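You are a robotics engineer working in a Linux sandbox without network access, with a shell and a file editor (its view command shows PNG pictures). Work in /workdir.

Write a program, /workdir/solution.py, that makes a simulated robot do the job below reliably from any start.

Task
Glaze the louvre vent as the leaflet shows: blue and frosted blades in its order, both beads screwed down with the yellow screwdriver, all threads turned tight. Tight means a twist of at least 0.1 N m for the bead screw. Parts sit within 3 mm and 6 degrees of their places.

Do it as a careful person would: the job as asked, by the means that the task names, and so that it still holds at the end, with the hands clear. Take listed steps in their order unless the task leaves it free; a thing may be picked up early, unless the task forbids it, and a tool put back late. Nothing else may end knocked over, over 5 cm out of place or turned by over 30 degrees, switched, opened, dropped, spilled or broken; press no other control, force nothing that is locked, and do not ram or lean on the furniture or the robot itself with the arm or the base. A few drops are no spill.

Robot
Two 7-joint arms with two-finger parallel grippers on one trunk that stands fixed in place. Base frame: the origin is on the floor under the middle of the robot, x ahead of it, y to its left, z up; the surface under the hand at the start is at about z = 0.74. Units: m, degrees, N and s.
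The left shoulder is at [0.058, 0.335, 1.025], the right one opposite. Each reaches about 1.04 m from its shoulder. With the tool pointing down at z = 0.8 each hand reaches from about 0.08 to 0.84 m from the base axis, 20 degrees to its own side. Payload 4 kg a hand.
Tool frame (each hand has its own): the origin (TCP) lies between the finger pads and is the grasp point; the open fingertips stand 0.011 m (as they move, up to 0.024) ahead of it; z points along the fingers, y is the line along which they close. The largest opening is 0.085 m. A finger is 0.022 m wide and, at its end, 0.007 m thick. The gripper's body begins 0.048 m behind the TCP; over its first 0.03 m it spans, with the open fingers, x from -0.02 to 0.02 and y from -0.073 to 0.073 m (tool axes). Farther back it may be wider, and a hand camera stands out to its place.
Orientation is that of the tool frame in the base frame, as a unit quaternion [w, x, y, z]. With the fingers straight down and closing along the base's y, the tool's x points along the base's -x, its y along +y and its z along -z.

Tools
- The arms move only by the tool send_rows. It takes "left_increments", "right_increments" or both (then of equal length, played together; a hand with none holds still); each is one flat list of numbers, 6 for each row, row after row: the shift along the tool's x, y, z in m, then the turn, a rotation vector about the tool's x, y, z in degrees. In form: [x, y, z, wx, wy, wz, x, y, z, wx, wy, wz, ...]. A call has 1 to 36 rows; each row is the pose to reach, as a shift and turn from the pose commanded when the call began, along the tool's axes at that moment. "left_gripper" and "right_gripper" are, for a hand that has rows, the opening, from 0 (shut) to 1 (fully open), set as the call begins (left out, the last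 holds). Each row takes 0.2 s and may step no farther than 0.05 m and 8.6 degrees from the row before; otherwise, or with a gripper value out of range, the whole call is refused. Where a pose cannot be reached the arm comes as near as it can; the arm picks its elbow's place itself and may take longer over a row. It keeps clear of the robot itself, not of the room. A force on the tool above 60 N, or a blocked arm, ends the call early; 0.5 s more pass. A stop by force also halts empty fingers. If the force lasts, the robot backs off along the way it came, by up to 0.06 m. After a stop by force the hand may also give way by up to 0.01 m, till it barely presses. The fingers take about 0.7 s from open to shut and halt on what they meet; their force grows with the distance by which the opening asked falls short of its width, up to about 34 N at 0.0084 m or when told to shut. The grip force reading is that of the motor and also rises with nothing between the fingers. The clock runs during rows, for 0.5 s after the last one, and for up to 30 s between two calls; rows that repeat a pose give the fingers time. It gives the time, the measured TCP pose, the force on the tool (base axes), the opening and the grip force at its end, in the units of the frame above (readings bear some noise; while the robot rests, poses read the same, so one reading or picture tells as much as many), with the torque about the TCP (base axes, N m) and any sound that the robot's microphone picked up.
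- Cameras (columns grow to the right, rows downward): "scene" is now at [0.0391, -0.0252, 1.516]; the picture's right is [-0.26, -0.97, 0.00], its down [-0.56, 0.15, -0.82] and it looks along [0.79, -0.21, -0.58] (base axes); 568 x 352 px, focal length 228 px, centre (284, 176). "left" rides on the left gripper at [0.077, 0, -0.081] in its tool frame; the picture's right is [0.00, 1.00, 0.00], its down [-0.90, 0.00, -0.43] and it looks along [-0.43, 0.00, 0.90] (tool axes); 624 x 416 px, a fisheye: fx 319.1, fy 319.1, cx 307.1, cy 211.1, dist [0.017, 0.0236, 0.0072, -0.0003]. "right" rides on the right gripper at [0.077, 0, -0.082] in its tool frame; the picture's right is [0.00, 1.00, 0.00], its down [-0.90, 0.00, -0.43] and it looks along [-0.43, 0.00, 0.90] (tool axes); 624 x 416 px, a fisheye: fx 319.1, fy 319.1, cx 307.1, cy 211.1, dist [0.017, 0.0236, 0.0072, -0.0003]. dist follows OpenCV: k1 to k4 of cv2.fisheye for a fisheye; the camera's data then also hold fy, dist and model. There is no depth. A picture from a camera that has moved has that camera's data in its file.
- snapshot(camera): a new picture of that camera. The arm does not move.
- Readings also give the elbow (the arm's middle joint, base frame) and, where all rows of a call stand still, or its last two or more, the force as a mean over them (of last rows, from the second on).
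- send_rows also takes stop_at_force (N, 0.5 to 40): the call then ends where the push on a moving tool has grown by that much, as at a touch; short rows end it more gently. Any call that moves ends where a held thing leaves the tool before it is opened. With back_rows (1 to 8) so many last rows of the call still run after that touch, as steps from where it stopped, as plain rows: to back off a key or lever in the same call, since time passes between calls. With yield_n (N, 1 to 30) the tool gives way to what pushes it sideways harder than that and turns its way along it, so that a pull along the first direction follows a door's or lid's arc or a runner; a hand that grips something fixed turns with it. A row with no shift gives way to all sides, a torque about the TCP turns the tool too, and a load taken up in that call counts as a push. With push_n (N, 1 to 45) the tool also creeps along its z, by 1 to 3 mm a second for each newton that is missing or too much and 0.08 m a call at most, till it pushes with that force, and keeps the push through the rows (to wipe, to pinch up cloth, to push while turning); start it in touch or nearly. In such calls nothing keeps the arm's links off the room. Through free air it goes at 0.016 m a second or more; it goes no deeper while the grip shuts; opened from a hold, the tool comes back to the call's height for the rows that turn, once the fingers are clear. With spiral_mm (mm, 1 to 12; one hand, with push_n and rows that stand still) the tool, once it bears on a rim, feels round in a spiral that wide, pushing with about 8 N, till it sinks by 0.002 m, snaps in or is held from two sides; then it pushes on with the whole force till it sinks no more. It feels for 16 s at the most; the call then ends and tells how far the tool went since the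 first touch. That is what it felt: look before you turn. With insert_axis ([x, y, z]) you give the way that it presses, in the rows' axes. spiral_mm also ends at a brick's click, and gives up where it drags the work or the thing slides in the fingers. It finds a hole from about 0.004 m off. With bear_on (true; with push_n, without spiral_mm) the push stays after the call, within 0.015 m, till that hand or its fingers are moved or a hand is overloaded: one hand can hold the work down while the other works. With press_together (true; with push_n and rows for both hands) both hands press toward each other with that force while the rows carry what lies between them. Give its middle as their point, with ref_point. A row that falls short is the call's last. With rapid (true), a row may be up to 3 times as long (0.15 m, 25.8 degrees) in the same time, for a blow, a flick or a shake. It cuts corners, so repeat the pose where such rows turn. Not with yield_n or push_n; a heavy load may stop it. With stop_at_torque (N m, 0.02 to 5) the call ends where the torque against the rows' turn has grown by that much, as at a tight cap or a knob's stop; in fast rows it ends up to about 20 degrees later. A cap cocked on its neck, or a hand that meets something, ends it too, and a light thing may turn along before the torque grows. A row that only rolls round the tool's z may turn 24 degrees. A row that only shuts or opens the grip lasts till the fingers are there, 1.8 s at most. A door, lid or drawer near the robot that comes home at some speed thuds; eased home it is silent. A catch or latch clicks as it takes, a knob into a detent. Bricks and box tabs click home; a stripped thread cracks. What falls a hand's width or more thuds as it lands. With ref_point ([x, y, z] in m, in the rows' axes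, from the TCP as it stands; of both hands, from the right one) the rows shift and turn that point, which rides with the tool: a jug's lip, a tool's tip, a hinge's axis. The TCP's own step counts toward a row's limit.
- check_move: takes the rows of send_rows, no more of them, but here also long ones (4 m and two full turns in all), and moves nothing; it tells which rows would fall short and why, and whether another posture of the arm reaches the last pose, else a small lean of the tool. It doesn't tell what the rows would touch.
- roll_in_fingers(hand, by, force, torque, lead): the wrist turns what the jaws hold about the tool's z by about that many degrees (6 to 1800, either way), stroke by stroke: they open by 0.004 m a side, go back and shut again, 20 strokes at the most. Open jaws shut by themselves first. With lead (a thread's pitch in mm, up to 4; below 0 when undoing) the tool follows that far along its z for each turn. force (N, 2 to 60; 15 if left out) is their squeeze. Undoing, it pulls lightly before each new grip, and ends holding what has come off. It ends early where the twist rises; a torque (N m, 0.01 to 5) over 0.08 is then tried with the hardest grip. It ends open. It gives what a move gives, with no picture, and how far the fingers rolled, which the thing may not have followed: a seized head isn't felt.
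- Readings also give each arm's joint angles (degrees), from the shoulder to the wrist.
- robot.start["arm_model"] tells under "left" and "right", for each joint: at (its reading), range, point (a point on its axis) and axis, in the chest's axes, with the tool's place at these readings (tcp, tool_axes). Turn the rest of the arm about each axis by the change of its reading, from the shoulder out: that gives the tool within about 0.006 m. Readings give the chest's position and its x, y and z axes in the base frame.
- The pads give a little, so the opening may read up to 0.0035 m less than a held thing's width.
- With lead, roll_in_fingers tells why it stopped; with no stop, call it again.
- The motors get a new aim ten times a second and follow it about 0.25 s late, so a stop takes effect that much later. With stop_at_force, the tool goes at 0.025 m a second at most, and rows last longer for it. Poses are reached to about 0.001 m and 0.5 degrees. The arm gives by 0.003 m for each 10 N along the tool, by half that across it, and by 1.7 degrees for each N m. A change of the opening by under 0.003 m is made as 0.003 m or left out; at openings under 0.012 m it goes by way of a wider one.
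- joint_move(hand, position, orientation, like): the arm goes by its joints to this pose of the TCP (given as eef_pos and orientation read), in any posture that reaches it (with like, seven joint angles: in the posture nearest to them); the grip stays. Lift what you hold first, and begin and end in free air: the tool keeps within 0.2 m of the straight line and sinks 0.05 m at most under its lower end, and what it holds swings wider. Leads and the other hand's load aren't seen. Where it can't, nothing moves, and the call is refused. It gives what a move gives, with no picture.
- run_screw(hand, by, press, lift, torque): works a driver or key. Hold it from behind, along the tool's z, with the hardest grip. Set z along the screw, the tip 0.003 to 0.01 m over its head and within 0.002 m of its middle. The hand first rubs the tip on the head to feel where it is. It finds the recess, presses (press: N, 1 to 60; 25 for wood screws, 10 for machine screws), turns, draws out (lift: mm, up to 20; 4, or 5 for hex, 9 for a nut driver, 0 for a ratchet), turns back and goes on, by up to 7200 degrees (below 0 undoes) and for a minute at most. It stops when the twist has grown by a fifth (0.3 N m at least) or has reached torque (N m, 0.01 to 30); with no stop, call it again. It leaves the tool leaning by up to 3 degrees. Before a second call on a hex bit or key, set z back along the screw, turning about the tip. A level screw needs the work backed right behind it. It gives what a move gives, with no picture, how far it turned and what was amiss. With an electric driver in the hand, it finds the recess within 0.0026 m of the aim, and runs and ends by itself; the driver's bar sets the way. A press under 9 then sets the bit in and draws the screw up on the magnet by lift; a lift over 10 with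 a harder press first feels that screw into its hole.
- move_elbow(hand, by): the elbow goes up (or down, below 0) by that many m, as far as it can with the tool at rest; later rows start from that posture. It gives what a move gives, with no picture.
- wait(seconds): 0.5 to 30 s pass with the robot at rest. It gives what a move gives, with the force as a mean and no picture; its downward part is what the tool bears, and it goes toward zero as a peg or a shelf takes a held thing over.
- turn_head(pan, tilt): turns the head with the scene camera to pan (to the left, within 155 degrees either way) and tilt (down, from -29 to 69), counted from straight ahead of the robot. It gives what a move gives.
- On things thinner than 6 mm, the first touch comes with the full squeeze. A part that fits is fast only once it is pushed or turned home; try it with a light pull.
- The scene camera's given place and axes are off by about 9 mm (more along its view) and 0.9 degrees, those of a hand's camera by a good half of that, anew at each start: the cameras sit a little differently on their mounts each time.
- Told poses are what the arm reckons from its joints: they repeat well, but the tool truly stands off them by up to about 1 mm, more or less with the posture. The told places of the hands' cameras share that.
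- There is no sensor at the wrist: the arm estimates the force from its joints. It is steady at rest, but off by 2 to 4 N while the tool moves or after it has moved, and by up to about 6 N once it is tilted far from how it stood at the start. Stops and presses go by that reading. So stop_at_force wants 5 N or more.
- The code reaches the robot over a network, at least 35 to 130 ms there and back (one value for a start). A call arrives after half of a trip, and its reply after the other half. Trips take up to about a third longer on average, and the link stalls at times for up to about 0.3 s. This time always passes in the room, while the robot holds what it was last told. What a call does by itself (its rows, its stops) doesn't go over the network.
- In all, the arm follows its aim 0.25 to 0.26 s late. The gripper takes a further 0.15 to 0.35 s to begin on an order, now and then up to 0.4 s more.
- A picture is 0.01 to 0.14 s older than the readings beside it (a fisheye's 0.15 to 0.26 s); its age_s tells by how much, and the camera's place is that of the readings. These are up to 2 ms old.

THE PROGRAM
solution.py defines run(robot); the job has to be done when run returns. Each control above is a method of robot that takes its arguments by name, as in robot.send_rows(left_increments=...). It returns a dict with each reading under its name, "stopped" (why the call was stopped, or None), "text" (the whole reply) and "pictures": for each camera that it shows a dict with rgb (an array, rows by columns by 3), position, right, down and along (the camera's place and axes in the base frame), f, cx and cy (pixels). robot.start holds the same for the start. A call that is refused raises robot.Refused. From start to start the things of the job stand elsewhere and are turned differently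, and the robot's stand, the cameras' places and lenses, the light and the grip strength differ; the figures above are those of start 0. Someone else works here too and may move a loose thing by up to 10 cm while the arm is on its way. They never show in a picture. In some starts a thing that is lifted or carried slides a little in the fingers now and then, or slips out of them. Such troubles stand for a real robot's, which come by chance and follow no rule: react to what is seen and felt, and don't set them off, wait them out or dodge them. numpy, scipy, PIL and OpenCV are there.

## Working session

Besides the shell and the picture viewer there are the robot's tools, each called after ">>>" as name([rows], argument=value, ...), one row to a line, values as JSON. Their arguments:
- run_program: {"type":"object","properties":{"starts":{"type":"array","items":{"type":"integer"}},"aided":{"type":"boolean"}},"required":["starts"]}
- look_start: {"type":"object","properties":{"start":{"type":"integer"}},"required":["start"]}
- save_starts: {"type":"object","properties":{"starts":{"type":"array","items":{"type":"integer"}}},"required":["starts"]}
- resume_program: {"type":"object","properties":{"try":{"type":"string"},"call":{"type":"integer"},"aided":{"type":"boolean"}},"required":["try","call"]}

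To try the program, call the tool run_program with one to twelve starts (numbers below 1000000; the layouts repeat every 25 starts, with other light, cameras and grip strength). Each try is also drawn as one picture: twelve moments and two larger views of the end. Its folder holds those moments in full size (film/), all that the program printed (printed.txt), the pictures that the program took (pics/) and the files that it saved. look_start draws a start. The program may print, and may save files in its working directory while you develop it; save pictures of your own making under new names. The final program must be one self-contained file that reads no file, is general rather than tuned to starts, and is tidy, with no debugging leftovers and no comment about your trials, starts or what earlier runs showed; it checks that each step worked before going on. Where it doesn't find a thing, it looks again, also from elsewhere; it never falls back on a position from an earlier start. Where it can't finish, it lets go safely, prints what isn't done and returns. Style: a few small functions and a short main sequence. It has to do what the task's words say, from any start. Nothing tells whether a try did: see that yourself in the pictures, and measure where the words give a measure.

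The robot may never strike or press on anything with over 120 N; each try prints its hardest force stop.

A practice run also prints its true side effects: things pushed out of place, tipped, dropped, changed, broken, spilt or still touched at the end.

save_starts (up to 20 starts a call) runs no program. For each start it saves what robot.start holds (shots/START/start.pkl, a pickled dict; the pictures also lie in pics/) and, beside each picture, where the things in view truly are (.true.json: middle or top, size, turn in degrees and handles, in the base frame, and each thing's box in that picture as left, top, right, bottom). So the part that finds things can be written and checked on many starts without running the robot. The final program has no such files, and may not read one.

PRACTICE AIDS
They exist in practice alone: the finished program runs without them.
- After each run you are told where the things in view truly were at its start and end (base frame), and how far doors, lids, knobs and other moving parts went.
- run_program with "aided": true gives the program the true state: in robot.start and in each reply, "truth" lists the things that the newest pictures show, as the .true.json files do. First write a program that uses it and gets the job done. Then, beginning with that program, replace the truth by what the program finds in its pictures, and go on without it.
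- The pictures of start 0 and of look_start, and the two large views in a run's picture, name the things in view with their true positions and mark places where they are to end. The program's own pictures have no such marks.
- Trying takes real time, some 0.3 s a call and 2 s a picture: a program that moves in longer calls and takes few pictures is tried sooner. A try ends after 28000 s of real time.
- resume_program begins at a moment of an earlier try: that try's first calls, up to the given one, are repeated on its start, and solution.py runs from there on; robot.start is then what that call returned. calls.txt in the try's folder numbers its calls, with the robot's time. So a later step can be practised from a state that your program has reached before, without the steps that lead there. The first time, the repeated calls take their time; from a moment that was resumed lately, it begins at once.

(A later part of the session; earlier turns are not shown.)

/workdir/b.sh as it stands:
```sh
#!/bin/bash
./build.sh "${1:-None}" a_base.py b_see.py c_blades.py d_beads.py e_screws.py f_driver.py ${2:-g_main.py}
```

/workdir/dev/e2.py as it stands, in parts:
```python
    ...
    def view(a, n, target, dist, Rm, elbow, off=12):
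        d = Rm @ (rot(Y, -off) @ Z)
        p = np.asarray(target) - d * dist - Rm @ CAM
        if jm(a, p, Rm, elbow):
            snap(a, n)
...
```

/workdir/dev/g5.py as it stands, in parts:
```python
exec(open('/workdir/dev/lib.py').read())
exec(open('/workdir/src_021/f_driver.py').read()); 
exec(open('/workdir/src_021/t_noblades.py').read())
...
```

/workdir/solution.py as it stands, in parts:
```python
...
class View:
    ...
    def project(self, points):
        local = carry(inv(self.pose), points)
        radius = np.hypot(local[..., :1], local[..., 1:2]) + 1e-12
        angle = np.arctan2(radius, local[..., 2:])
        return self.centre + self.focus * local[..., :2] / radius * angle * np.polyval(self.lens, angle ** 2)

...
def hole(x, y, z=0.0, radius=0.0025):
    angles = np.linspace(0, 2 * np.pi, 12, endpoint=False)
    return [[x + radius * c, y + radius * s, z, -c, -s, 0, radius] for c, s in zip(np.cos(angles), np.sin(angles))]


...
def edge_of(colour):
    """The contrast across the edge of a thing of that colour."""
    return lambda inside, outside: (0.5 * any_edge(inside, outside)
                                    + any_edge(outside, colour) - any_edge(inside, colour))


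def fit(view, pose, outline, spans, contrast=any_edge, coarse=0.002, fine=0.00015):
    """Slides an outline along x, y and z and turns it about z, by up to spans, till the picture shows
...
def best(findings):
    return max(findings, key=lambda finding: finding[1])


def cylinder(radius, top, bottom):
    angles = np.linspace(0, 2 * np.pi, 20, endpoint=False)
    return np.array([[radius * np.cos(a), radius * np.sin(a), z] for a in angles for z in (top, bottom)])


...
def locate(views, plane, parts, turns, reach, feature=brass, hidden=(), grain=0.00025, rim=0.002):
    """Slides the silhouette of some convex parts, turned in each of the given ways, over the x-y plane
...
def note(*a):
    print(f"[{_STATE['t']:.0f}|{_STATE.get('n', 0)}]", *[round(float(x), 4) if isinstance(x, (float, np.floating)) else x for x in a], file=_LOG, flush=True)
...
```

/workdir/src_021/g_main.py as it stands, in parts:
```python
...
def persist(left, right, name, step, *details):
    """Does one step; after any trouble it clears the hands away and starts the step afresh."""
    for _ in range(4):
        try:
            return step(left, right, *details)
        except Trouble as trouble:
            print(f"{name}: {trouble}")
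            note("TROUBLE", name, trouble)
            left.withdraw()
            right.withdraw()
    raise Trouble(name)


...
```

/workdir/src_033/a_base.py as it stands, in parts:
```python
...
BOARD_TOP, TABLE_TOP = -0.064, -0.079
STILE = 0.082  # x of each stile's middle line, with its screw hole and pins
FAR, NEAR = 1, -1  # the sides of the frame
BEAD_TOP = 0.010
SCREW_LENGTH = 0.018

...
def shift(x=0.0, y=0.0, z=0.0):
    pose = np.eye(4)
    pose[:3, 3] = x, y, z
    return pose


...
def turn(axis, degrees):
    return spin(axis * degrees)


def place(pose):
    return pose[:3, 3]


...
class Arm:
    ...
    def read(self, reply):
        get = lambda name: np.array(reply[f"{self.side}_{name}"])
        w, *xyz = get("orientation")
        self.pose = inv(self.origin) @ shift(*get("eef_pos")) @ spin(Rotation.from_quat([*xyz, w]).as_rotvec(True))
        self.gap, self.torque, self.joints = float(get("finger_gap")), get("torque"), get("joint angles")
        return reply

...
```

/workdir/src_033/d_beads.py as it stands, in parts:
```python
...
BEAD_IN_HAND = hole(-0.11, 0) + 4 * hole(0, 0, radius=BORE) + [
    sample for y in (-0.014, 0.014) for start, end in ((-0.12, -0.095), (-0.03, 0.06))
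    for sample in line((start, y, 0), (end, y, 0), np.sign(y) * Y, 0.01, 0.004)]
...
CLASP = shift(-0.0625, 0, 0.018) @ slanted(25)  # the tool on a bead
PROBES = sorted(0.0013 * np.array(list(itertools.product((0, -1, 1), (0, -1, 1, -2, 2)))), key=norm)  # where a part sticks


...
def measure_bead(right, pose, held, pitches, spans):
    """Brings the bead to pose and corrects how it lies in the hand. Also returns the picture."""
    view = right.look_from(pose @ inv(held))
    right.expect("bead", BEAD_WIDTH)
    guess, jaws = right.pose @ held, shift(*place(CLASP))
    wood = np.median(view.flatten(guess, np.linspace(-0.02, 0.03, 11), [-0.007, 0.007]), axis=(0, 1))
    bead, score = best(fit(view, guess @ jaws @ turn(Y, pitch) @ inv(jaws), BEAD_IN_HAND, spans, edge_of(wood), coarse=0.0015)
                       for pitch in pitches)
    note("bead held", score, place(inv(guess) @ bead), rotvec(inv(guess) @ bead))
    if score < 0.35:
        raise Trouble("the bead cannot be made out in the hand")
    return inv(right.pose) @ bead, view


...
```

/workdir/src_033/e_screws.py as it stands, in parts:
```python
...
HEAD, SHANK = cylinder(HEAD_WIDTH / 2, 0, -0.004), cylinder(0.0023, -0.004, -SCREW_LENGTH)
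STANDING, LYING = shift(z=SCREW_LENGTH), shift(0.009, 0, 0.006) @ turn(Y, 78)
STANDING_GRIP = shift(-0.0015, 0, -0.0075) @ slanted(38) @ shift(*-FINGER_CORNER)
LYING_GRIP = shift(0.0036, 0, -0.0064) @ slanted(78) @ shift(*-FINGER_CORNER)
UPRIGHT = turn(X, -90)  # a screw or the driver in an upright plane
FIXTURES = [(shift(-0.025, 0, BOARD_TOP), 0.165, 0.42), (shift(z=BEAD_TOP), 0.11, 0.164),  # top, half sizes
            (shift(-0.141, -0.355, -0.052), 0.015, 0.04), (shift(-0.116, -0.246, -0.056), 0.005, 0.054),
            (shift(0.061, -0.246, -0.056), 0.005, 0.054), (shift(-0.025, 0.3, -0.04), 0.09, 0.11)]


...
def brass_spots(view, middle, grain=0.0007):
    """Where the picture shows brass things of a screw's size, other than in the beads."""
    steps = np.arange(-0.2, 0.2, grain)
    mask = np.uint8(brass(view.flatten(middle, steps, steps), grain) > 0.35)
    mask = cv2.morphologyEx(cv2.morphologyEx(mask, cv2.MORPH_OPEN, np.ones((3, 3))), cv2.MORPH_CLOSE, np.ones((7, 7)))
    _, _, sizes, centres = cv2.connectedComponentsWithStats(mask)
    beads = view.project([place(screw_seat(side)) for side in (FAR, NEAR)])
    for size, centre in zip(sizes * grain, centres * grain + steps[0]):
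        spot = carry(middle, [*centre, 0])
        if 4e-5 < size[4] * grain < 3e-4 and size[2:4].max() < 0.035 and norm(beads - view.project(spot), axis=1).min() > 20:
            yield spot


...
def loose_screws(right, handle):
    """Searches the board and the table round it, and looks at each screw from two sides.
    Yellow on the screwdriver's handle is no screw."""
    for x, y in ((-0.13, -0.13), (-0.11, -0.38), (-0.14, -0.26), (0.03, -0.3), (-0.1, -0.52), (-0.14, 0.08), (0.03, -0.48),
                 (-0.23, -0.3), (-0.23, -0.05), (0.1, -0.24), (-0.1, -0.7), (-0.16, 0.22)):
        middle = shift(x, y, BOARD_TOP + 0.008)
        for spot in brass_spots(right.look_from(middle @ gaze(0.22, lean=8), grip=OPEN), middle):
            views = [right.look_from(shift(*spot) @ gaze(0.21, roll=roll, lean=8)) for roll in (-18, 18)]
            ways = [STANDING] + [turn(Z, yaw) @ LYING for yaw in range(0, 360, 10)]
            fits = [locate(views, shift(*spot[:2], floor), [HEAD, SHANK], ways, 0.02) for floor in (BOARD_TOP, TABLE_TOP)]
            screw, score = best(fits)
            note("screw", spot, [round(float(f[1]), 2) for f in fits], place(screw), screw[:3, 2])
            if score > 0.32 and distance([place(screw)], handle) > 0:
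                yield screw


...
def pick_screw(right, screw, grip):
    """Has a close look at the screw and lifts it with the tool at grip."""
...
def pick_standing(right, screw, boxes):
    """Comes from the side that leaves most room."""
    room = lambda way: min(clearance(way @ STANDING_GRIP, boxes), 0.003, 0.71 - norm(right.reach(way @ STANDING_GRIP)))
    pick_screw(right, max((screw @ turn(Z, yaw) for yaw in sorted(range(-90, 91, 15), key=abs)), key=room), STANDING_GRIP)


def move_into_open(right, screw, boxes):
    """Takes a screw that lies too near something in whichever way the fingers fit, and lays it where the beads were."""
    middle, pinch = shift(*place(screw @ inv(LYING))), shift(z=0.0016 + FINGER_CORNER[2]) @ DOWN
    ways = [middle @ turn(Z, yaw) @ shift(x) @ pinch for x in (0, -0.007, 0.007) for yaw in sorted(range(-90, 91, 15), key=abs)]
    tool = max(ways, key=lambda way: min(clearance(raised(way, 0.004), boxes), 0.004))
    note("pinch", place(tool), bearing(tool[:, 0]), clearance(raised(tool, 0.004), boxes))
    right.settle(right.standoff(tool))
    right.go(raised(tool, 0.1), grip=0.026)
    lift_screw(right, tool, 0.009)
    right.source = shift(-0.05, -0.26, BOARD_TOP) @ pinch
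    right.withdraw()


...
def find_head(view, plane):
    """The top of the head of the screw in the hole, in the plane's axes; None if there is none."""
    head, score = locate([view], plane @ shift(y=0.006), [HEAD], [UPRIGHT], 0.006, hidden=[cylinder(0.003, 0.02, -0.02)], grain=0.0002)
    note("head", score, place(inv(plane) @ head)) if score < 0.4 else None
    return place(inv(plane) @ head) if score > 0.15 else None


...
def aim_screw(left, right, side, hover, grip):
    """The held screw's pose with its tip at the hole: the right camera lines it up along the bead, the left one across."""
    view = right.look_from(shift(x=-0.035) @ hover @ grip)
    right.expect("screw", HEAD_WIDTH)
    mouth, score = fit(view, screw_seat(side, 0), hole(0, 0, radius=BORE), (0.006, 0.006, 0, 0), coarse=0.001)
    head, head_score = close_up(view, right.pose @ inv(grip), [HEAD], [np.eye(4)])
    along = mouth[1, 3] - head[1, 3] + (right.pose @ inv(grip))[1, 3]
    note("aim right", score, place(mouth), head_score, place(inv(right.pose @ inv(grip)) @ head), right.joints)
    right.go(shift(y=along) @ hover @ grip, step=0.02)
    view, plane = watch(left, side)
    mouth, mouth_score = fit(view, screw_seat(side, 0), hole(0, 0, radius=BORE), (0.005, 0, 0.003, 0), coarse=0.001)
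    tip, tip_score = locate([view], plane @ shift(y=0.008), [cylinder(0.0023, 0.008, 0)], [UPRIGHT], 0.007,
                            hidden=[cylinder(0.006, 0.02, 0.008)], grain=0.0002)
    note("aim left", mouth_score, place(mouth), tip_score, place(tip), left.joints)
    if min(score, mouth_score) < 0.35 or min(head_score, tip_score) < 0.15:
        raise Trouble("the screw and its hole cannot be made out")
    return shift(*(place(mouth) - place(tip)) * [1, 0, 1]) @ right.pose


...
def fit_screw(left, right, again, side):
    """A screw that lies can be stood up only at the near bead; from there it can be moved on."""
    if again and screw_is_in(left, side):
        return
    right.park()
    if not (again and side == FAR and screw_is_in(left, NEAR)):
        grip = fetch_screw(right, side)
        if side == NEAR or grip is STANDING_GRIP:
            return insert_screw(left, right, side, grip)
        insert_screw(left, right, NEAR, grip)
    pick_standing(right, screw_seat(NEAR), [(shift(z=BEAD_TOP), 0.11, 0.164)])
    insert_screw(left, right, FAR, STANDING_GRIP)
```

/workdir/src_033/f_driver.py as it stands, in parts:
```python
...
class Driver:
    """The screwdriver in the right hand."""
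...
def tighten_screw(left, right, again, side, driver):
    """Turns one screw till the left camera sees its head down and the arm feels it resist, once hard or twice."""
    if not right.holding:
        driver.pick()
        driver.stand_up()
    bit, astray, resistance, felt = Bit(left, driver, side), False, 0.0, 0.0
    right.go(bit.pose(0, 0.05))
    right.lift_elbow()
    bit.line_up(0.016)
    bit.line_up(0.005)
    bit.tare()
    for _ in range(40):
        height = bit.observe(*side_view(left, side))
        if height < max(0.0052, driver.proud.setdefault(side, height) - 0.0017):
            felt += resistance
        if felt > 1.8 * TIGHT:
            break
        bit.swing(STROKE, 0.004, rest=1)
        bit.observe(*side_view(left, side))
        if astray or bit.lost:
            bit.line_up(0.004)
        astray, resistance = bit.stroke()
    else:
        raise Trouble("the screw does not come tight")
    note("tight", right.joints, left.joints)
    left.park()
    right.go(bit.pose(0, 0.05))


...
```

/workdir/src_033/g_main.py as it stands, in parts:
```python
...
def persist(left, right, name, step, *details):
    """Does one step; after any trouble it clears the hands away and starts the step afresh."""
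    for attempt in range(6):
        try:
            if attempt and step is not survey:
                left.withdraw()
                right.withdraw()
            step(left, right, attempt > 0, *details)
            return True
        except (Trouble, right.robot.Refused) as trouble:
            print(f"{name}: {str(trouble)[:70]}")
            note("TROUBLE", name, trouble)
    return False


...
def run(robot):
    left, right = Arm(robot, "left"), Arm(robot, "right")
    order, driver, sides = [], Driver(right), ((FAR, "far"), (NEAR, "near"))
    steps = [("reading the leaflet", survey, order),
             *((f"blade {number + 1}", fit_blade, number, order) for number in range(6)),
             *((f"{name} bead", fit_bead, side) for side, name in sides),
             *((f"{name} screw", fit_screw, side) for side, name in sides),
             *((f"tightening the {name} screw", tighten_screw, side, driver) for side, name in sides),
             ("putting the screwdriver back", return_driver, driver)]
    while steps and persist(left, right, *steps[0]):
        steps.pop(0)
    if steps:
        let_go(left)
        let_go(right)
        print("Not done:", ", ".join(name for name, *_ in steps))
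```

```bash
cd /workdir && python - <<'EOF'
def sub(p, *pairs):
    p='src/'+p; s=open(p).read()
    for a,b in pairs:
        assert s.count(a)==1,(p,a,s.count(a))
        s=s.replace(a,b)
    open(p,'w').write(s)
sub('d_beads.py',
 ('PROBES = sorted(0.0013 * np.array(list(itertools.product((0, -1, 1), (0, -1, 1, -2, 2)))), key=norm)  # where a part sticks\n',
  '# The offsets at which a part is tried where it sticks, nearest first.\nPROBES = sorted(0.0013 * np.array(list(itertools.product((0, -1, 1), (0, -1, 1, -2, 2)))), key=norm)\n'),
 ('''    bead, score = best(fit(view, guess @ jaws @ turn(Y, pitch) @ inv(jaws), BEAD_IN_HAND, spans, edge_of(wood), coarse=0.0015)
                       for pitch in pitches)
''','''    ways = [guess @ jaws @ turn(Y, pitch) @ inv(jaws) for pitch in pitches]
    bead, score = best(fit(view, way, BEAD_IN_HAND, spans, edge_of(wood), coarse=0.0015) for way in ways)
'''))
sub('e_screws.py',
 ('''        if 4e-5 < size[4] * grain < 3e-4 and size[2:4].max() < 0.035 and norm(beads - view.project(spot), axis=1).min() > 20:
''','''        in_bead = norm(beads - view.project(spot), axis=1).min() < 20
        if 4e-5 < size[4] * grain < 3e-4 and size[2:4].max() < 0.035 and not in_bead:
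'''),
 ('''    for x, y in ((-0.13, -0.13), (-0.11, -0.38), (-0.14, -0.26), (0.03, -0.3), (-0.1, -0.52), (-0.14, 0.08), (0.03, -0.48),
                 (-0.23, -0.3), (-0.23, -0.05), (0.1, -0.24), (-0.1, -0.7), (-0.16, 0.22)):
''','''    ways = [STANDING] + [turn(Z, yaw) @ LYING for yaw in range(0, 360, 10)]
    for x, y in ((-0.13, -0.13), (-0.11, -0.38), (-0.14, -0.26), (0.03, -0.3), (-0.1, -0.52), (-0.14, 0.08),
                 (0.03, -0.48), (-0.23, -0.3), (-0.23, -0.05), (0.1, -0.24), (-0.1, -0.7), (-0.16, 0.22)):
'''),
 ('''            ways = [STANDING] + [turn(Z, yaw) @ LYING for yaw in range(0, 360, 10)]
            fits = [locate(views, shift(*spot[:2], floor), [HEAD, SHANK], ways, 0.02) for floor in (BOARD_TOP, TABLE_TOP)]
            screw, score = best(fits)
            note("screw", spot, [round(float(f[1]), 2) for f in fits], place(screw), screw[:3, 2])
''','''            screw, score = best(locate(views, shift(*spot[:2], floor), [HEAD, SHANK], ways, 0.02)
                                for floor in (BOARD_TOP, TABLE_TOP))
            note("screw", spot, score, place(screw), screw[:3, 2])
'''),
 ('''    pick_screw(right, max((screw @ turn(Z, yaw) for yaw in sorted(range(-90, 91, 15), key=abs)), key=room), STANDING_GRIP)
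''','''    pick_screw(right, max((screw @ way for way in APPROACHES), key=room), STANDING_GRIP)
'''),
 ('''    ways = [middle @ turn(Z, yaw) @ shift(x) @ pinch for x in (0, -0.007, 0.007) for yaw in sorted(range(-90, 91, 15), key=abs)]
''','''    ways = [middle @ way @ shift(x) @ pinch for x in (0, -0.007, 0.007) for way in APPROACHES]
'''),
 ('''UPRIGHT = turn(X, -90)''','''APPROACHES = [turn(Z, yaw) for yaw in sorted(range(-90, 91, 15), key=abs)]
UPRIGHT = turn(X, -90)'''),
 ('''FIXTURES = [(shift(-0.025, 0, BOARD_TOP), 0.165, 0.42), (shift(z=BEAD_TOP), 0.11, 0.164),  # top, half sizes
            (shift(-0.141, -0.355, -0.052), 0.015, 0.04), (shift(-0.116, -0.246, -0.056), 0.005, 0.054),
            (shift(0.061, -0.246, -0.056), 0.005, 0.054), (shift(-0.025, 0.3, -0.04), 0.09, 0.11)]
''','''
# What the fingers must keep clear of, each as the middle of its top and its half sizes.
FRAME_BOX = shift(z=BEAD_TOP), 0.11, 0.164
FIXTURES = [FRAME_BOX, (shift(-0.025, 0, BOARD_TOP), 0.165, 0.42), (shift(-0.025, 0.3, -0.04), 0.09, 0.11),
            (shift(-0.116, -0.246, -0.056), 0.005, 0.054), (shift(0.061, -0.246, -0.056), 0.005, 0.054),
            (shift(-0.141, -0.355, -0.052), 0.015, 0.04)]
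'''),
 ('[(shift(z=BEAD_TOP), 0.11, 0.164)]','[FRAME_BOX]'),
 ('''    head, score = locate([view], plane @ shift(y=0.006), [HEAD], [UPRIGHT], 0.006, hidden=[cylinder(0.003, 0.02, -0.02)], grain=0.0002)
''','''    head, score = locate([view], plane @ shift(y=0.006), [HEAD], [UPRIGHT], 0.006,
                         hidden=[cylinder(0.003, 0.02, -0.02)], grain=0.0002)
'''),
 ('''    """The held screw's pose with its tip at the hole: the right camera lines it up along the bead, the left one across."""
''','''    """The tool's pose with the screw's tip at the hole. The right camera lines it up along the bead,
    the left one across."""
'''))
sub('f_driver.py',
 ('''    note("tight", right.joints, left.joints)
''','''    note("tight", right.joints, left.joints)
    print(f"The {SIDES[side]} screw is down and stands against about {resistance:.2f} N m.")
'''))
sub('a_base.py',('FAR, NEAR = 1, -1  # the sides of the frame\n','FAR, NEAR = 1, -1  # the sides of the frame\nSIDES = {FAR: "far", NEAR: "near"}\n'))
sub('g_main.py',
 ('print(f"{name}: {str(trouble)[:70]}")','print(f"{name}: {trouble}")'),
 ('''    order, driver, sides = [], Driver(right), ((FAR, "far"), (NEAR, "near"))
''','''    order, driver, sides = [], Driver(right), SIDES.items()
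'''))
EOF
cat > final.py <<'EOF'
"""Builds the self-contained solution.py from src, without the development notes."""
import ast, re
text = "".join(open(f"/workdir/src/{n}.py").read() for n in "a_base b_see c_blades d_beads e_screws f_driver g_main".split())
text = "".join(l for l in text.splitlines(True) if not l.lstrip().startswith("note(")).rstrip() + "\n"
assert "note(" not in text
tree = ast.parse(text)
assert max(map(len, text.splitlines())) <= 120, [l for l in text.splitlines() if len(l) > 120]
for f in ast.walk(tree):
    if isinstance(f, ast.FunctionDef):
        st = {n.id for n in ast.walk(f) if isinstance(n, ast.Name) and isinstance(n.ctx, ast.Store)}
        ld = {n.id for n in ast.walk(f) if isinstance(n, ast.Name) and isinstance(n.ctx, ast.Load)}
        if st - ld - {"_"}: print("unused in", f.name, st - ld - {"_"})
names = [n.name for n in ast.walk(tree) if isinstance(n, (ast.FunctionDef, ast.ClassDef))]
names += [n.id for s in tree.body if isinstance(s, ast.Assign) for t in s.targets for n in ast.walk(t) if isinstance(n, ast.Name)]
print("used once:", [n for n in names if len(re.findall(rf"\b{n}\b", text)) < 2])
open("/workdir/solution.py", "w").write(text)
print(len(text.splitlines()), "lines")
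EOF
python final.py && python -c "import solution"
```

```text
used once: ['run']
1213 lines
```

```bash
cd /workdir && ./b.sh && grep -n "REPLAY =" solution.py
```

```text
1251:REPLAY = None
1262:    """Records replies; with REPLAY = (folder, calls) it first replays that many of an earlier try."""
```

>>> run_program(starts=[102,105,108,110,112,114,115,117,119,120,123,124])

```text
start 102: the program ran to its end; ended at 1013 s after 626 calls; force stops 0; side effects: none; picture: runs/034_start102/film.png
truly, at the start (base frame, m): blue blade middle [0.695, 0.246, 0.79], turned -90.0 degrees; frosted blade middle [0.695, 0.21, 0.79], turned -90.0 degrees; frosted blade middle [0.695, 0.318, 0.79], turned -90.0 degrees; blue blade middle [0.695, 0.282, 0.79], turned -90.0 degrees; frosted blade middle [0.695, 0.39, 0.79], turned -90.0 degrees; blue blade middle [0.695, 0.354, 0.79], turned -90.0 degrees; glazing bead middle [0.695, -0.215, 0.768], turned 0.0 degrees; glazing bead middle [0.695, -0.275, 0.768], turned 0.0 degrees; bead screw middle [0.682, -0.417, 0.764], turned -44.0 degrees; bead screw middle [0.612, -0.398, 0.764], turned -1.0 degrees
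truly, at the end (base frame, m): blue blade middle [0.721, 0.1, 0.789], turned 90.0 degrees; frosted blade middle [0.721, 0.06, 0.789], turned 90.0 degrees; frosted blade middle [0.72, 0.02, 0.789], turned 90.0 degrees; blue blade middle [0.721, -0.02, 0.789], turned 90.0 degrees; frosted blade middle [0.72, -0.06, 0.789], turned 90.0 degrees; blue blade middle [0.72, -0.1, 0.789], turned 90.0 degrees; glazing bead middle [0.803, -0.001, 0.824], turned 90.0 degrees; glazing bead middle [0.639, 0.0, 0.824], turned 90.0 degrees; bead screw middle [0.803, 0.0, 0.824], turned -81.0 degrees; bead screw middle [0.639, 0.0, 0.824], turned -44.0 degrees; cross screwdriver middle [0.746, -0.358, 0.77], turned 0.0 degrees; louvre frame middle [0.721, 0.0, 0.79], turned -90.0 degrees; louvre job board middle [0.695, 0.0, 0.755], turned -90.0 degrees
The far screw is down and stands against about 0.61 N m.
The near screw is down and stands against about 0.61 N m.

start 105: the program ran to its end; ended at 1135 s after 745 calls; force stops 0; side effects: none; picture: runs/034_start105/film.png
truly, at the start (base frame, m): blue blade middle [0.695, 0.196, 0.79], turned -90.0 degrees; frosted blade middle [0.695, 0.16, 0.79], turned -90.0 degrees; frosted blade middle [0.695, 0.268, 0.79], turned -90.0 degrees; blue blade middle [0.695, 0.232, 0.79], turned -90.0 degrees; frosted blade middle [0.695, 0.34, 0.79], turned -90.0 degrees; blue blade middle [0.695, 0.304, 0.79], turned -90.0 degrees; glazing bead middle [0.695, -0.265, 0.768], turned 0.0 degrees; glazing bead middle [0.695, -0.325, 0.768], turned 0.0 degrees; bead screw middle [0.668, -0.479, 0.749], turned 22.0 degrees; bead screw middle [0.618, -0.395, 0.764], turned -30.0 degrees; louvre frame middle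 [0.72, -0.05, 0.79], turned -90.0 degrees; louvre job board middle [0.695, -0.05, 0.755], turned -90.0 degrees
truly, at the end (base frame, m): blue blade middle [0.721, 0.05, 0.789], turned 90.0 degrees; frosted blade middle [0.72, 0.01, 0.789], turned 90.0 degrees; frosted blade middle [0.721, -0.03, 0.789], turned 90.0 degrees; blue blade middle [0.72, -0.07, 0.789], turned 90.0 degrees; frosted blade middle [0.719, -0.11, 0.789], turned 90.0 degrees; blue blade middle [0.719, -0.15, 0.789], turned 90.0 degrees; glazing bead middle [0.802, -0.049, 0.824], turned 90.0 degrees; glazing bead middle [0.638, -0.049, 0.824], turned 90.0 degrees; bead screw middle [0.802, -0.05, 0.824], turned 68.0 degrees; bead screw middle [0.638, -0.049, 0.824], turned -108.0 degrees; cross screwdriver middle [0.747, -0.406, 0.77], turned 1.0 degrees; louvre frame middle [0.72, -0.049, 0.79], turned -90.0 degrees; louvre job board middle [0.695, -0.05, 0.755], turned -90.0 degrees; louvre leaflet middle [1.058, -0.317, 0.873], turned -83.0 degrees
blade 5: stopped in row 5 (left hand): the held thing left the tool; the commanded pose is now the measured one
near bead: the bead cannot be made out in the hand
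The far screw is down and stands against about 0.89 N m.
The near screw is down and stands against about 0.61 N m.

start 108: the program ran to its end; ended at 1066 s after 664 calls; force stops 0; side effects: none; picture: runs/034_start108/film.png
truly, at the start (base frame, m): blue blade middle [0.695, 0.296, 0.79], turned -90.0 degrees; frosted blade middle [0.695, 0.26, 0.79], turned -90.0 degrees; frosted blade middle [0.695, 0.368, 0.79], turned -90.0 degrees; blue blade middle [0.695, 0.332, 0.79], turned -90.0 degrees; frosted blade middle [0.695, 0.44, 0.79], turned -90.0 degrees; blue blade middle [0.695, 0.404, 0.79], turned -90.0 degrees; glazing bead middle [0.695, -0.165, 0.768], turned 0.0 degrees; glazing bead middle [0.695, -0.225, 0.768], turned 0.0 degrees; bead screw middle [0.56, -0.074, 0.764], turned -157.0 degrees; bead screw middle [0.584, -0.113, 0.764], turned 121.0 degrees; louvre frame middle [0.72, 0.05, 0.79], turned -90.0 degrees; louvre job board middle [0.695, 0.05, 0.755], turned -90.0 degrees
truly, at the end (base frame, m): blue blade middle [0.72, 0.149, 0.789], turned 90.0 degrees; frosted blade middle [0.721, 0.109, 0.789], turned 90.0 degrees; frosted blade middle [0.721, 0.069, 0.789], turned 90.0 degrees; blue blade middle [0.721, 0.029, 0.789], turned 90.0 degrees; frosted blade middle [0.72, -0.011, 0.789], turned 90.0 degrees; blue blade middle [0.72, -0.051, 0.789], turned 90.0 degrees; glazing bead middle [0.802, 0.049, 0.824], turned 90.0 degrees; glazing bead middle [0.639, 0.049, 0.824], turned 90.0 degrees; bead screw middle [0.638, 0.05, 0.824], turned 140.0 degrees; bead screw middle [0.802, 0.049, 0.824], turned 71.0 degrees; cross screwdriver middle [0.744, -0.306, 0.77], turned 1.0 degrees; louvre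 frame middle [0.72, 0.049, 0.79], turned -90.0 degrees; louvre job board middle [0.695, 0.05, 0.755], turned -90.0 degrees; louvre leaflet middle [1.062, -0.245, 0.873], turned -84.0 degrees
The far screw is down and stands against about 0.55 N m.
The near screw is down and stands against about 0.79 N m.

start 110: the program ran to its end; ended at 1186 s after 710 calls; force stops 0; side effects: none; picture: runs/034_start110/film.png
truly, at the start (base frame, m): blue blade middle [0.745, 0.196, 0.79], turned -90.0 degrees; frosted blade middle [0.745, 0.16, 0.79], turned -90.0 degrees; frosted blade middle [0.745, 0.268, 0.79], turned -90.0 degrees; blue blade middle [0.745, 0.232, 0.79], turned -90.0 degrees; frosted blade middle [0.745, 0.34, 0.79], turned -90.0 degrees; blue blade middle [0.745, 0.304, 0.79], turned -90.0 degrees; glazing bead middle [0.745, -0.265, 0.768], turned 0.0 degrees; glazing bead middle [0.745, -0.325, 0.768], turned 0.0 degrees; bead screw middle [0.605, -0.225, 0.764], turned 67.0 degrees; bead screw middle [0.689, -0.373, 0.764], turned -116.0 degrees; louvre job board middle [0.745, -0.05, 0.755], turned -90.0 degrees; louvre frame middle [0.77, -0.05, 0.79], turned -90.0 degrees
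truly, at the end (base frame, m): blue blade middle [0.771, 0.049, 0.789], turned 90.0 degrees; frosted blade middle [0.771, 0.009, 0.789], turned 90.0 degrees; frosted blade middle [0.771, -0.031, 0.789], turned 90.0 degrees; blue blade middle [0.77, -0.071, 0.789], turned 90.0 degrees; frosted blade middle [0.771, -0.111, 0.789], turned 90.0 degrees; blue blade middle [0.77, -0.151, 0.789], turned 90.0 degrees; glazing bead middle [0.853, -0.051, 0.824], turned 90.0 degrees; glazing bead middle [0.688, -0.05, 0.824], turned 90.0 degrees; bead screw middle [0.852, -0.051, 0.824], turned 45.0 degrees; bead screw middle [0.688, -0.05, 0.824], turned 101.0 degrees; cross screwdriver middle [0.793, -0.406, 0.77], turned 1.0 degrees; louvre frame middle [0.77, -0.051, 0.79], turned -90.0 degrees; louvre job board middle [0.745, -0.05, 0.755], turned -90.0 degrees; louvre leaflet middle [1.084, -0.335, 0.873], turned -98.0 degrees
near bead: stopped in row 4 (right hand): the held thing left the tool; the commanded pose is now the measured one
near bead: stopped in row 4 (right hand): the held thing left the tool; the commanded pose is now the measured one
far screw: the screw is no longer where it was
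tightening the far screw: row 1 steps farther than a row can; nothing moved
The far screw is down and stands against about 0.57 N m.
The near screw is down and stands against about 0.66 N m.

start 112: the program ran to its end; ended at 1014 s after 672 calls; force stops 0; side effects: none; picture: runs/034_start112/film.png
truly, at the start (base frame, m): blue blade middle [0.695, 0.146, 0.79], turned -90.0 degrees; frosted blade middle [0.695, 0.11, 0.79], turned -90.0 degrees; frosted blade middle [0.695, 0.218, 0.79], turned -90.0 degrees; blue blade middle [0.695, 0.182, 0.79], turned -90.0 degrees; frosted blade middle [0.695, 0.29, 0.79], turned -90.0 degrees; blue blade middle [0.695, 0.254, 0.79], turned -90.0 degrees; glazing bead middle [0.695, -0.315, 0.768], turned 0.0 degrees; glazing bead middle [0.695, -0.375, 0.768], turned 0.0 degrees; bead screw middle [0.62, -0.414, 0.764], turned 138.0 degrees; bead screw middle [0.556, -0.26, 0.764], turned -118.0 degrees
truly, at the end (base frame, m): blue blade middle [0.72, 0.0, 0.789], turned 90.0 degrees; frosted blade middle [0.719, -0.04, 0.789], turned 90.0 degrees; frosted blade middle [0.72, -0.08, 0.789], turned 90.0 degrees; blue blade middle [0.719, -0.12, 0.789], turned 90.0 degrees; frosted blade middle [0.72, -0.16, 0.789], turned 90.0 degrees; blue blade middle [0.72, -0.2, 0.789], turned 90.0 degrees; glazing bead middle [0.802, -0.101, 0.824], turned 90.0 degrees; glazing bead middle [0.638, -0.1, 0.824], turned 90.0 degrees; bead screw middle [0.802, -0.1, 0.824], turned 94.0 degrees; bead screw middle [0.638, -0.1, 0.824], turned -143.0 degrees; cross screwdriver middle [0.742, -0.457, 0.77], turned 0.0 degrees; louvre frame middle [0.72, -0.1, 0.79], turned -90.0 degrees; louvre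 job board middle [0.695, -0.1, 0.755], turned -90.0 degrees; louvre leaflet middle [1.042, -0.391, 0.873], turned -82.0 degrees
The far screw is down and stands against about 0.86 N m.
The near screw is down and stands against about 0.57 N m.

start 114: the program ran to its end; ended at 1232 s after 806 calls; force stops 0; side effects: none; picture: runs/034_start114/film.png
truly, at the start (base frame, m): blue blade middle [0.745, 0.196, 0.79], turned -90.0 degrees; frosted blade middle [0.745, 0.16, 0.79], turned -90.0 degrees; frosted blade middle [0.745, 0.268, 0.79], turned -90.0 degrees; blue blade middle [0.745, 0.232, 0.79], turned -90.0 degrees; frosted blade middle [0.745, 0.34, 0.79], turned -90.0 degrees; blue blade middle [0.745, 0.304, 0.79], turned -90.0 degrees; glazing bead middle [0.745, -0.265, 0.768], turned 0.0 degrees; glazing bead middle [0.745, -0.325, 0.768], turned 0.0 degrees; bead screw middle [0.698, -0.365, 0.764], turned -7.0 degrees; bead screw middle [0.608, -0.162, 0.764], turned 134.0 degrees
truly, at the end (base frame, m): blue blade middle [0.771, 0.049, 0.789], turned 90.0 degrees; frosted blade middle [0.771, 0.009, 0.789], turned 90.0 degrees; frosted blade middle [0.771, -0.031, 0.789], turned 90.0 degrees; blue blade middle [0.771, -0.071, 0.789], turned 90.0 degrees; frosted blade middle [0.77, -0.111, 0.789], turned 90.0 degrees; blue blade middle [0.771, -0.151, 0.789], turned 90.0 degrees; glazing bead middle [0.853, -0.05, 0.824], turned 90.0 degrees; glazing bead middle [0.688, -0.05, 0.824], turned 90.0 degrees; bead screw middle [0.688, -0.05, 0.824], turned -49.0 degrees; bead screw middle [0.852, -0.051, 0.824], turned 127.0 degrees; cross screwdriver middle [0.796, -0.407, 0.77], turned 0.0 degrees; louvre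 frame middle [0.77, -0.05, 0.79], turned -90.0 degrees; louvre job board middle [0.745, -0.05, 0.755], turned -90.0 degrees; louvre leaflet middle [1.072, -0.268, 0.873], turned -101.0 degrees
blade 3: stopped in row 5 (left hand): the held thing left the tool; the commanded pose is now the measured one
far screw: stopped in row 5 (right hand): the held thing left the tool; the commanded pose is now the measured one
The far screw is down and stands against about 0.46 N m.
The near screw is down and stands against about 0.83 N m.

start 115: the program ran to its end; ended at 1096 s after 685 calls; force stops 0; side effects: none; picture: runs/034_start115/film.png
truly, at the start (base frame, m): blue blade middle [0.745, 0.146, 0.79], turned -90.0 degrees; frosted blade middle [0.745, 0.11, 0.79], turned -90.0 degrees; frosted blade middle [0.745, 0.218, 0.79], turned -90.0 degrees; blue blade middle [0.745, 0.182, 0.79], turned -90.0 degrees; frosted blade middle [0.745, 0.29, 0.79], turned -90.0 degrees; blue blade middle [0.745, 0.254, 0.79], turned -90.0 degrees; glazing bead middle [0.745, -0.315, 0.768], turned 0.0 degrees; glazing bead middle [0.745, -0.375, 0.768], turned 0.0 degrees; bead screw middle [0.571, -0.299, 0.749], turned 63.0 degrees; bead screw middle [0.662, -0.455, 0.764], turned 140.0 degrees
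truly, at the end (base frame, m): blue blade middle [0.771, 0.0, 0.789], turned 90.0 degrees; frosted blade middle [0.771, -0.04, 0.789], turned 90.0 degrees; frosted blade middle [0.771, -0.08, 0.789], turned 90.0 degrees; blue blade middle [0.771, -0.12, 0.789], turned 90.0 degrees; frosted blade middle [0.77, -0.16, 0.789], turned 90.0 degrees; blue blade middle [0.771, -0.2, 0.789], turned 90.0 degrees; glazing bead middle [0.853, -0.099, 0.824], turned 90.0 degrees; glazing bead middle [0.689, -0.099, 0.824], turned 90.0 degrees; bead screw middle [0.853, -0.099, 0.824], turned 32.0 degrees; bead screw middle [0.689, -0.099, 0.824], turned 95.0 degrees; cross screwdriver middle [0.794, -0.454, 0.77], turned 0.0 degrees; louvre frame middle [0.771, -0.099, 0.79], turned -90.0 degrees; louvre job board middle [0.745, -0.1, 0.755], turned -90.0 degrees; louvre leaflet middle [1.098, -0.403, 0.873], turned -85.0 degrees
The far screw is down and stands against about 0.50 N m.
The near screw is down and stands against about 0.72 N m.

start 117: the program ran to its end; ended at 1127 s after 728 calls; force stops 0; side effects: none; picture: runs/034_start117/film.png
truly, at the start (base frame, m): blue blade middle [0.695, 0.296, 0.79], turned -90.0 degrees; frosted blade middle [0.695, 0.26, 0.79], turned -90.0 degrees; frosted blade middle [0.695, 0.368, 0.79], turned -90.0 degrees; blue blade middle [0.695, 0.332, 0.79], turned -90.0 degrees; frosted blade middle [0.695, 0.44, 0.79], turned -90.0 degrees; blue blade middle [0.695, 0.404, 0.79], turned -90.0 degrees; glazing bead middle [0.695, -0.165, 0.768], turned 0.0 degrees; glazing bead middle [0.695, -0.225, 0.768], turned 0.0 degrees; bead screw middle [0.551, -0.05, 0.764], turned 61.0 degrees;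 bead screw middle [0.539, -0.291, 0.764], turned -176.0 degrees
truly, at the end (base frame, m): blue blade middle [0.721, 0.15, 0.789], turned 90.0 degrees; frosted blade middle [0.721, 0.11, 0.789], turned 90.0 degrees; frosted blade middle [0.721, 0.07, 0.789], turned 90.0 degrees; blue blade middle [0.721, 0.03, 0.789], turned 90.0 degrees; frosted blade middle [0.721, -0.01, 0.789], turned 90.0 degrees; blue blade middle [0.721, -0.05, 0.789], turned 90.0 degrees; glazing bead middle [0.803, 0.05, 0.824], turned 90.0 degrees; glazing bead middle [0.639, 0.05, 0.824], turned 90.0 degrees; bead screw middle [0.639, 0.05, 0.824], turned 50.0 degrees; bead screw middle [0.803, 0.05, 0.824], turned 136.0 degrees; cross screwdriver middle [0.746, -0.307, 0.77], turned 0.0 degrees; louvre frame middle [0.721, 0.05, 0.79], turned -90.0 degrees; louvre job board middle [0.695, 0.05, 0.755], turned -90.0 degrees
The far screw is down and stands against about 0.77 N m.
The near screw is down and stands against about 0.61 N m.

start 119: the program ran to its end; ended at 950 s after 587 calls; force stops 0; side effects: none; picture: runs/034_start119/film.png
truly, at the start (base frame, m): blue blade middle [0.695, 0.196, 0.79], turned -90.0 degrees; frosted blade middle [0.695, 0.16, 0.79], turned -90.0 degrees; frosted blade middle [0.695, 0.268, 0.79], turned -90.0 degrees; blue blade middle [0.695, 0.232, 0.79], turned -90.0 degrees; frosted blade middle [0.695, 0.34, 0.79], turned -90.0 degrees; blue blade middle [0.695, 0.304, 0.79], turned -90.0 degrees; glazing bead middle [0.695, -0.265, 0.768], turned 0.0 degrees; glazing bead middle [0.695, -0.325, 0.768], turned 0.0 degrees; bead screw middle [0.584, -0.222, 0.764], turned 11.0 degrees; bead screw middle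 [0.52, -0.282, 0.749], turned -155.0 degrees; louvre frame middle [0.72, -0.05, 0.79], turned -90.0 degrees; louvre job board middle [0.695, -0.05, 0.755], turned -90.0 degrees; cross screwdriver middle [0.74, -0.41, 0.77], turned 0.0 degrees
truly, at the end (base frame, m): blue blade middle [0.721, 0.05, 0.789], turned 90.0 degrees; frosted blade middle [0.721, 0.01, 0.789], turned 90.0 degrees; frosted blade middle [0.721, -0.03, 0.789], turned 90.0 degrees; blue blade middle [0.72, -0.07, 0.789], turned 90.0 degrees; frosted blade middle [0.72, -0.11, 0.789], turned 90.0 degrees; blue blade middle [0.721, -0.15, 0.789], turned 90.0 degrees; glazing bead middle [0.802, -0.05, 0.824], turned 90.0 degrees; glazing bead middle [0.638, -0.049, 0.824], turned 90.0 degrees; bead screw middle [0.638, -0.05, 0.824], turned -47.0 degrees; bead screw middle [0.802, -0.05, 0.824], turned -174.0 degrees; cross screwdriver middle [0.741, -0.406, 0.77], turned 0.0 degrees; louvre frame middle [0.72, -0.05, 0.79], turned -90.0 degrees; louvre job board middle [0.695, -0.05, 0.755], turned -90.0 degrees; louvre leaflet middle [1.061, -0.259, 0.873], turned -83.0 degrees
The far screw is down and stands against about 0.56 N m.
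The near screw is down and stands against about 0.74 N m.

start 120: the program ran to its end; ended at 1049 s after 676 calls; force stops 0; side effects: none; picture: runs/034_start120/film.png
truly, at the start (base frame, m): blue blade middle [0.695, 0.146, 0.79], turned -90.0 degrees; frosted blade middle [0.695, 0.11, 0.79], turned -90.0 degrees; frosted blade middle [0.695, 0.218, 0.79], turned -90.0 degrees; blue blade middle [0.695, 0.182, 0.79], turned -90.0 degrees; frosted blade middle [0.695, 0.29, 0.79], turned -90.0 degrees; blue blade middle [0.695, 0.254, 0.79], turned -90.0 degrees; glazing bead middle [0.695, -0.315, 0.768], turned 0.0 degrees; glazing bead middle [0.695, -0.375, 0.768], turned 0.0 degrees; bead screw middle [0.545, -0.195, 0.764], turned -60.0 degrees; bead screw middle [0.577, -0.21, 0.764], turned 109.0 degrees; louvre frame middle [0.72, -0.1, 0.79], turned -90.0 degrees; louvre job board middle [0.695, -0.1, 0.755], turned -90.0 degrees
truly, at the end (base frame, m): blue blade middle [0.72, -0.001, 0.789], turned 90.0 degrees; frosted blade middle [0.72, -0.041, 0.789], turned 90.0 degrees; frosted blade middle [0.719, -0.081, 0.789], turned 90.0 degrees; blue blade middle [0.719, -0.121, 0.789], turned 90.0 degrees; frosted blade middle [0.72, -0.161, 0.789], turned 90.0 degrees; blue blade middle [0.719, -0.201, 0.789], turned 90.0 degrees; glazing bead middle [0.802, -0.102, 0.824], turned 90.0 degrees; glazing bead middle [0.638, -0.1, 0.824], turned 90.0 degrees; bead screw middle [0.802, -0.101, 0.824], turned -88.0 degrees; bead screw middle [0.638, -0.101, 0.824], turned 97.0 degrees; cross screwdriver middle [0.742, -0.455, 0.77], turned 1.0 degrees; louvre frame middle [0.72, -0.101, 0.79], turned -90.0 degrees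; louvre job board middle [0.695, -0.1, 0.755], turned -90.0 degrees; louvre leaflet middle [1.01, -0.327, 0.873], turned -85.0 degrees
near screw: the screw is no longer where it was
The far screw is down and stands against about 0.55 N m.
The near screw is down and stands against about 0.69 N m.

start 123: the program ran to its end; ended at 647 s after 373 calls; force stops 0; side effects: none; picture: runs/034_start123/film.png
truly, at the start (base frame, m): blue blade middle [0.695, 0.246, 0.79], turned -90.0 degrees; frosted blade middle [0.695, 0.21, 0.79], turned -90.0 degrees; frosted blade middle [0.695, 0.318, 0.79], turned -90.0 degrees; blue blade middle [0.695, 0.282, 0.79], turned -90.0 degrees; frosted blade middle [0.695, 0.39, 0.79], turned -90.0 degrees; blue blade middle [0.695, 0.354, 0.79], turned -90.0 degrees; glazing bead middle [0.695, -0.215, 0.768], turned 0.0 degrees; glazing bead middle [0.695, -0.275, 0.768], turned 0.0 degrees; bead screw middle [0.562, -0.08, 0.764], turned -112.0 degrees; bead screw middle [0.546, -0.348, 0.764], turned -12.0 degrees; louvre frame middle [0.72, 0.0, 0.79], turned -90.0 degrees
truly, at the end (base frame, m): blue blade middle [0.721, 0.1, 0.789], turned 90.0 degrees; frosted blade middle [0.721, 0.06, 0.789], turned 90.0 degrees; frosted blade middle [0.721, 0.02, 0.789], turned 90.0 degrees; blue blade middle [0.721, -0.02, 0.789], turned 90.0 degrees; frosted blade middle [0.721, -0.06, 0.789], turned 90.0 degrees; blue blade middle [0.721, -0.1, 0.789], turned 90.0 degrees; glazing bead middle [0.803, 0.0, 0.824], turned 90.0 degrees; glazing bead middle [0.639, 0.0, 0.824], turned 90.0 degrees; bead screw middle [0.638, 0.0, 0.828], turned -105.0 degrees; bead screw middle [0.802, 0.0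, 0.828], turned -4.0 degrees; cross screwdriver middle [0.612, -0.286, 0.772], turned 14.0 degrees; louvre frame middle [0.72, 0.0, 0.79], turned -90.0 degrees; louvre job board middle [0.695, 0.0, 0.755], turned -90.0 degrees; louvre leaflet middle [1.028, -0.23, 0.873], turned -77.0 degrees
tightening the far screw: stopped in row 4 (right hand): the held thing left the tool; the commanded pose is now the measured one
tightening the far screw: the right hand does not hold the screwdriver
tightening the far screw: the screwdriver is no longer where it was
tightening the far screw: the screwdriver is no longer where it was
tightening the far screw: the screwdriver is no longer where it was
tightening the far screw: the screwdriver is no longer where it was
Not done: tightening the far screw, tightening the near screw, putting the screwdriver back

start 124: the program ran to its end; ended at 1121 s after 670 calls; force stops 0; side effects: none; picture: runs/034_start124/film.png
truly, at the start (base frame, m): blue blade middle [0.745, 0.196, 0.79], turned -90.0 degrees; frosted blade middle [0.745, 0.16, 0.79], turned -90.0 degrees; frosted blade middle [0.745, 0.268, 0.79], turned -90.0 degrees; blue blade middle [0.745, 0.232, 0.79], turned -90.0 degrees; frosted blade middle [0.745, 0.34, 0.79], turned -90.0 degrees; blue blade middle [0.745, 0.304, 0.79], turned -90.0 degrees; glazing bead middle [0.745, -0.265, 0.768], turned 0.0 degrees; glazing bead middle [0.745, -0.325, 0.768], turned 0.0 degrees; bead screw middle [0.689, -0.448, 0.764], turned -176.0 degrees; louvre frame middle [0.77, -0.05, 0.79], turned -90.0 degrees; louvre job board middle [0.745, -0.05, 0.755], turned -90.0 degrees; cross screwdriver middle [0.79, -0.41, 0.77], turned 0.0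 degrees
truly, at the end (base frame, m): blue blade middle [0.771, 0.049, 0.789], turned 90.0 degrees; frosted blade middle [0.771, 0.009, 0.789], turned 90.0 degrees; frosted blade middle [0.771, -0.031, 0.789], turned 90.0 degrees; blue blade middle [0.771, -0.071, 0.789], turned 90.0 degrees; frosted blade middle [0.771, -0.111, 0.789], turned 90.0 degrees; blue blade middle [0.771, -0.151, 0.789], turned 90.0 degrees; glazing bead middle [0.853, -0.051, 0.824], turned 90.0 degrees; glazing bead middle [0.689, -0.051, 0.824], turned 90.0 degrees; bead screw middle [0.853, -0.051, 0.824], turned 64.0 degrees; bead screw middle [0.689, -0.051, 0.824], turned 68.0 degrees; cross screwdriver middle [0.792, -0.406, 0.77], turned 0.0 degrees; louvre frame middle [0.771, -0.051, 0.79], turned -90.0 degrees; louvre job board middle [0.745, -0.05, 0.755], turned -90.0 degrees; louvre leaflet middle [1.097, -0.227, 0.873], turned -98.0 degrees
The far screw is down and stands against about 0.52 N m.
The near screw is down and stands against about 0.66 N m.
```

```bash
cd /workdir; grep -n "driver\|TROUBLE\|STOP\|GAP\|MISS\|REFUSED\|upright" runs/034_start123/notes.txt | tail -32 | cut -c1-190; echo; grep -n -B14 -A8 "REFUSED send_rows" runs/034_start110/notes.txt | cut -c1-200
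```

```text
17:[158|75] STOP stopped in row 17 (right hand): the force on the tool changed by as much as was asked; the commanded pose now 
56:[291|167] STOP stopped in row 17 (right hand): the force on the tool changed by as much as was asked; the commanded pose now 
72:[365|212] STOP stopped in row 6 (right hand): the force on the tool changed by as much as was asked; the commanded pose now l
75:[376|220] driver 0.6383 [-0.047 -0.359 -0.049] 0.0
86:[439|265] driver 0.6544 [-0.047 -0.36  -0.049] 0.0
96:[493|305] driver 0.6364 [-0.047 -0.36  -0.049] 0.0
97:[507|308] driver near 0.4818 [-0.0445 -0.3595 -0.049 ] 1.0 [-23.8  60.3 -54.7  61.   46.5  78.9 156.6]
98:[513|312] STOP stopped in row 4 (right hand): the held thing left the tool; the commanded pose is now the measured one
99:[513|312] TROUBLE tightening the far screw stopped in row 4 (right hand): the held thing left the tool; the commanded pose is now the measured one
100:[531|318] driver 0.5906 [-0.051 -0.355 -0.049] 0.0
101:[544|321] driver near 0.4414 [-0.0485 -0.355  -0.049 ] 0.0 [-24.2  60.1 -55.8  62.4  46.9  78.5 155.4]
103:[559|328] STOP stopped (right hand): the held thing left the tool; the commanded pose is now the measured one
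104:[559|328] upright [-22.1  44.6 -33.1 127.3   6.  -73.8  21.2]
106:[570|333] GAP 0.0
107:[570|333] TROUBLE tightening the far screw the right hand does not hold the screwdriver
108:[587|339] driver 0.465 [-0.143 -0.293 -0.049] -168.0
109:[593|342] driver near 0.2909 [-0.1428 -0.294  -0.049 ] -167.0 [-18.8  44.8 -40.8  85.3  31.5  62.  -17. ]
110:[593|342] TROUBLE tightening the far screw the screwdriver is no longer where it was
111:[602|348] driver 0.4709 [-0.143 -0.293 -0.049] -168.0
112:[608|351] driver near 0.2906 [-0.1512 -0.2953 -0.049 ] -167.0 [-18.9  44.9 -40.9  85.2  31.5  62.2 -16.9]
113:[608|351] TROUBLE tightening the far screw the screwdriver is no longer where it was
114:[617|357] driver 0.473 [-0.144 -0.293 -0.049] -168.0
115:[623|360] driver near 0.2829 [-0.1511 -0.2955 -0.049 ] -167.0 [-19.   44.5 -40.9  86.   31.6  61.4 -17.3]
116:[623|360] TROUBLE tightening the far screw the screwdriver is no longer where it was
117:[633|366] driver 0.4659 [-0.143 -0.293 -0.049] -168.0
118:[639|369] driver near 0.2883 [-0.1511 -0.2957 -0.049 ] -167.0 [-18.8  44.6 -40.3  85.6  31.1  61.6 -16.6]
119:[639|369] TROUBLE tightening the far screw the screwdriver is no longer where it was

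217-[799|485] see 46 0.6255 [-1.2  4. ] [0.  0.6] [-161.5   -2.2   32.7   81.8   -0.7   16.7   -0.     0.    -0. ] [ 0.4 -0.5  4.6]
218-[801|486]   twist 0.1688 0.34 -0.0039 [ 1.2  0.9 -2.7] 0.0321
219-[803|487]   twist -0.0578 -0.06 -0.0944 [ 1.1  0.8 -2.9] 0.0321
220-[805|488]   twist -0.2733 -0.62 0.1247 [-1.8  2.8 -3.2] 0.0321
221-[806|489] stroke astray [ 0.1386 -0.0824 -0.1851]
222-[806|490] see -46 0.7528 [-1.2  4. ] [-1.6  2. ] [-161.4   -2.2   32.6   81.7   -0.7   16.6   -0.     0.    -0.1] [1.  0.  3.6]
223-[810|492] see 46 0.6315 [-1.2  3.6] [-1.  1.] [-160.8   -2.3   34.    81.8   -0.7   16.6   -0.     0.     0. ] [0.8 0.5 4.1]
224-[813|495] see 46 0.7724 [-0.6  4.2] [-0.4 -0.2] [-160.7   -1.6   34.2   81.6   -0.7   16.5   -0.     0.    -0.1] [-0.8 -0.2  4. ]
225-[815|497] see 46 0.6179 [-0.8  4.2] [-0.4  0. ] [-160.5   -1.5   34.4   81.7   -0.8   16.5   -0.1    0.1   -0.1] [-0.7  0.1  4.1]
226-[818|498]   twist 0.166 0.27 0.1053 [ 0.8  0.3 -2.5] 0.0321
227-[819|499]   twist 0.0266 -0.09 0.2433 [ 1.4  0.6 -2.8] 0.0321
228-[821|500]   twist -0.0064 -0.38 0.6241 [-1.9  2.5 -2.9] 0.0321
229-[822|501] stroke astray [ 0.1468 -0.0497 -0.1851]
230-[822|502] see -46 0.8537 [-0.8  4.2] [  1.8 -12.6] [-160.5   -1.4   34.4   81.7   -0.8   16.6   -0.     0.1   -0.1] [ 1.7 -0.7 10.6]
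231:[822|502] REFUSED send_rows row 1 steps farther than a row can; nothing moved
232-[822|502] TROUBLE tightening the far screw row 1 steps farther than a row can; nothing moved
233-[824|504] EXTRA [('left hand out of reach, approached as far as the arm can', 'row 6 (row 6: the arm would meet the other arm; short by 0.013 m and 0.0 degrees)')]
234-[853|510] STOP stopped in row 7 (right hand): the force on the tool changed by as much as was asked; the commanded pose now l
235-[869|515] driver 0.6263 [-0.049 -0.356 -0.049] 4.0
236-[882|518] driver near 0.4834 [-0.0485 -0.356  -0.049 ] 3.0 [-23.   69.7 -65.9  42.9  59.   89.8 168.7]
237-[898|525] upright [-34.5  49.9 -41.2 117.2  14.6 -62.1  24.3]
238-[902|527] EXTRA [('right hand out of reach, approached as far as the arm can', 'row 1')]
239-[908|530] see 46 0.9993 [-0.4  4.2] [2.6 5. ] [-169.    0.   23.   82.    0.   18.    0.    0.    0.] [ 0.   0.2 15.9]
```

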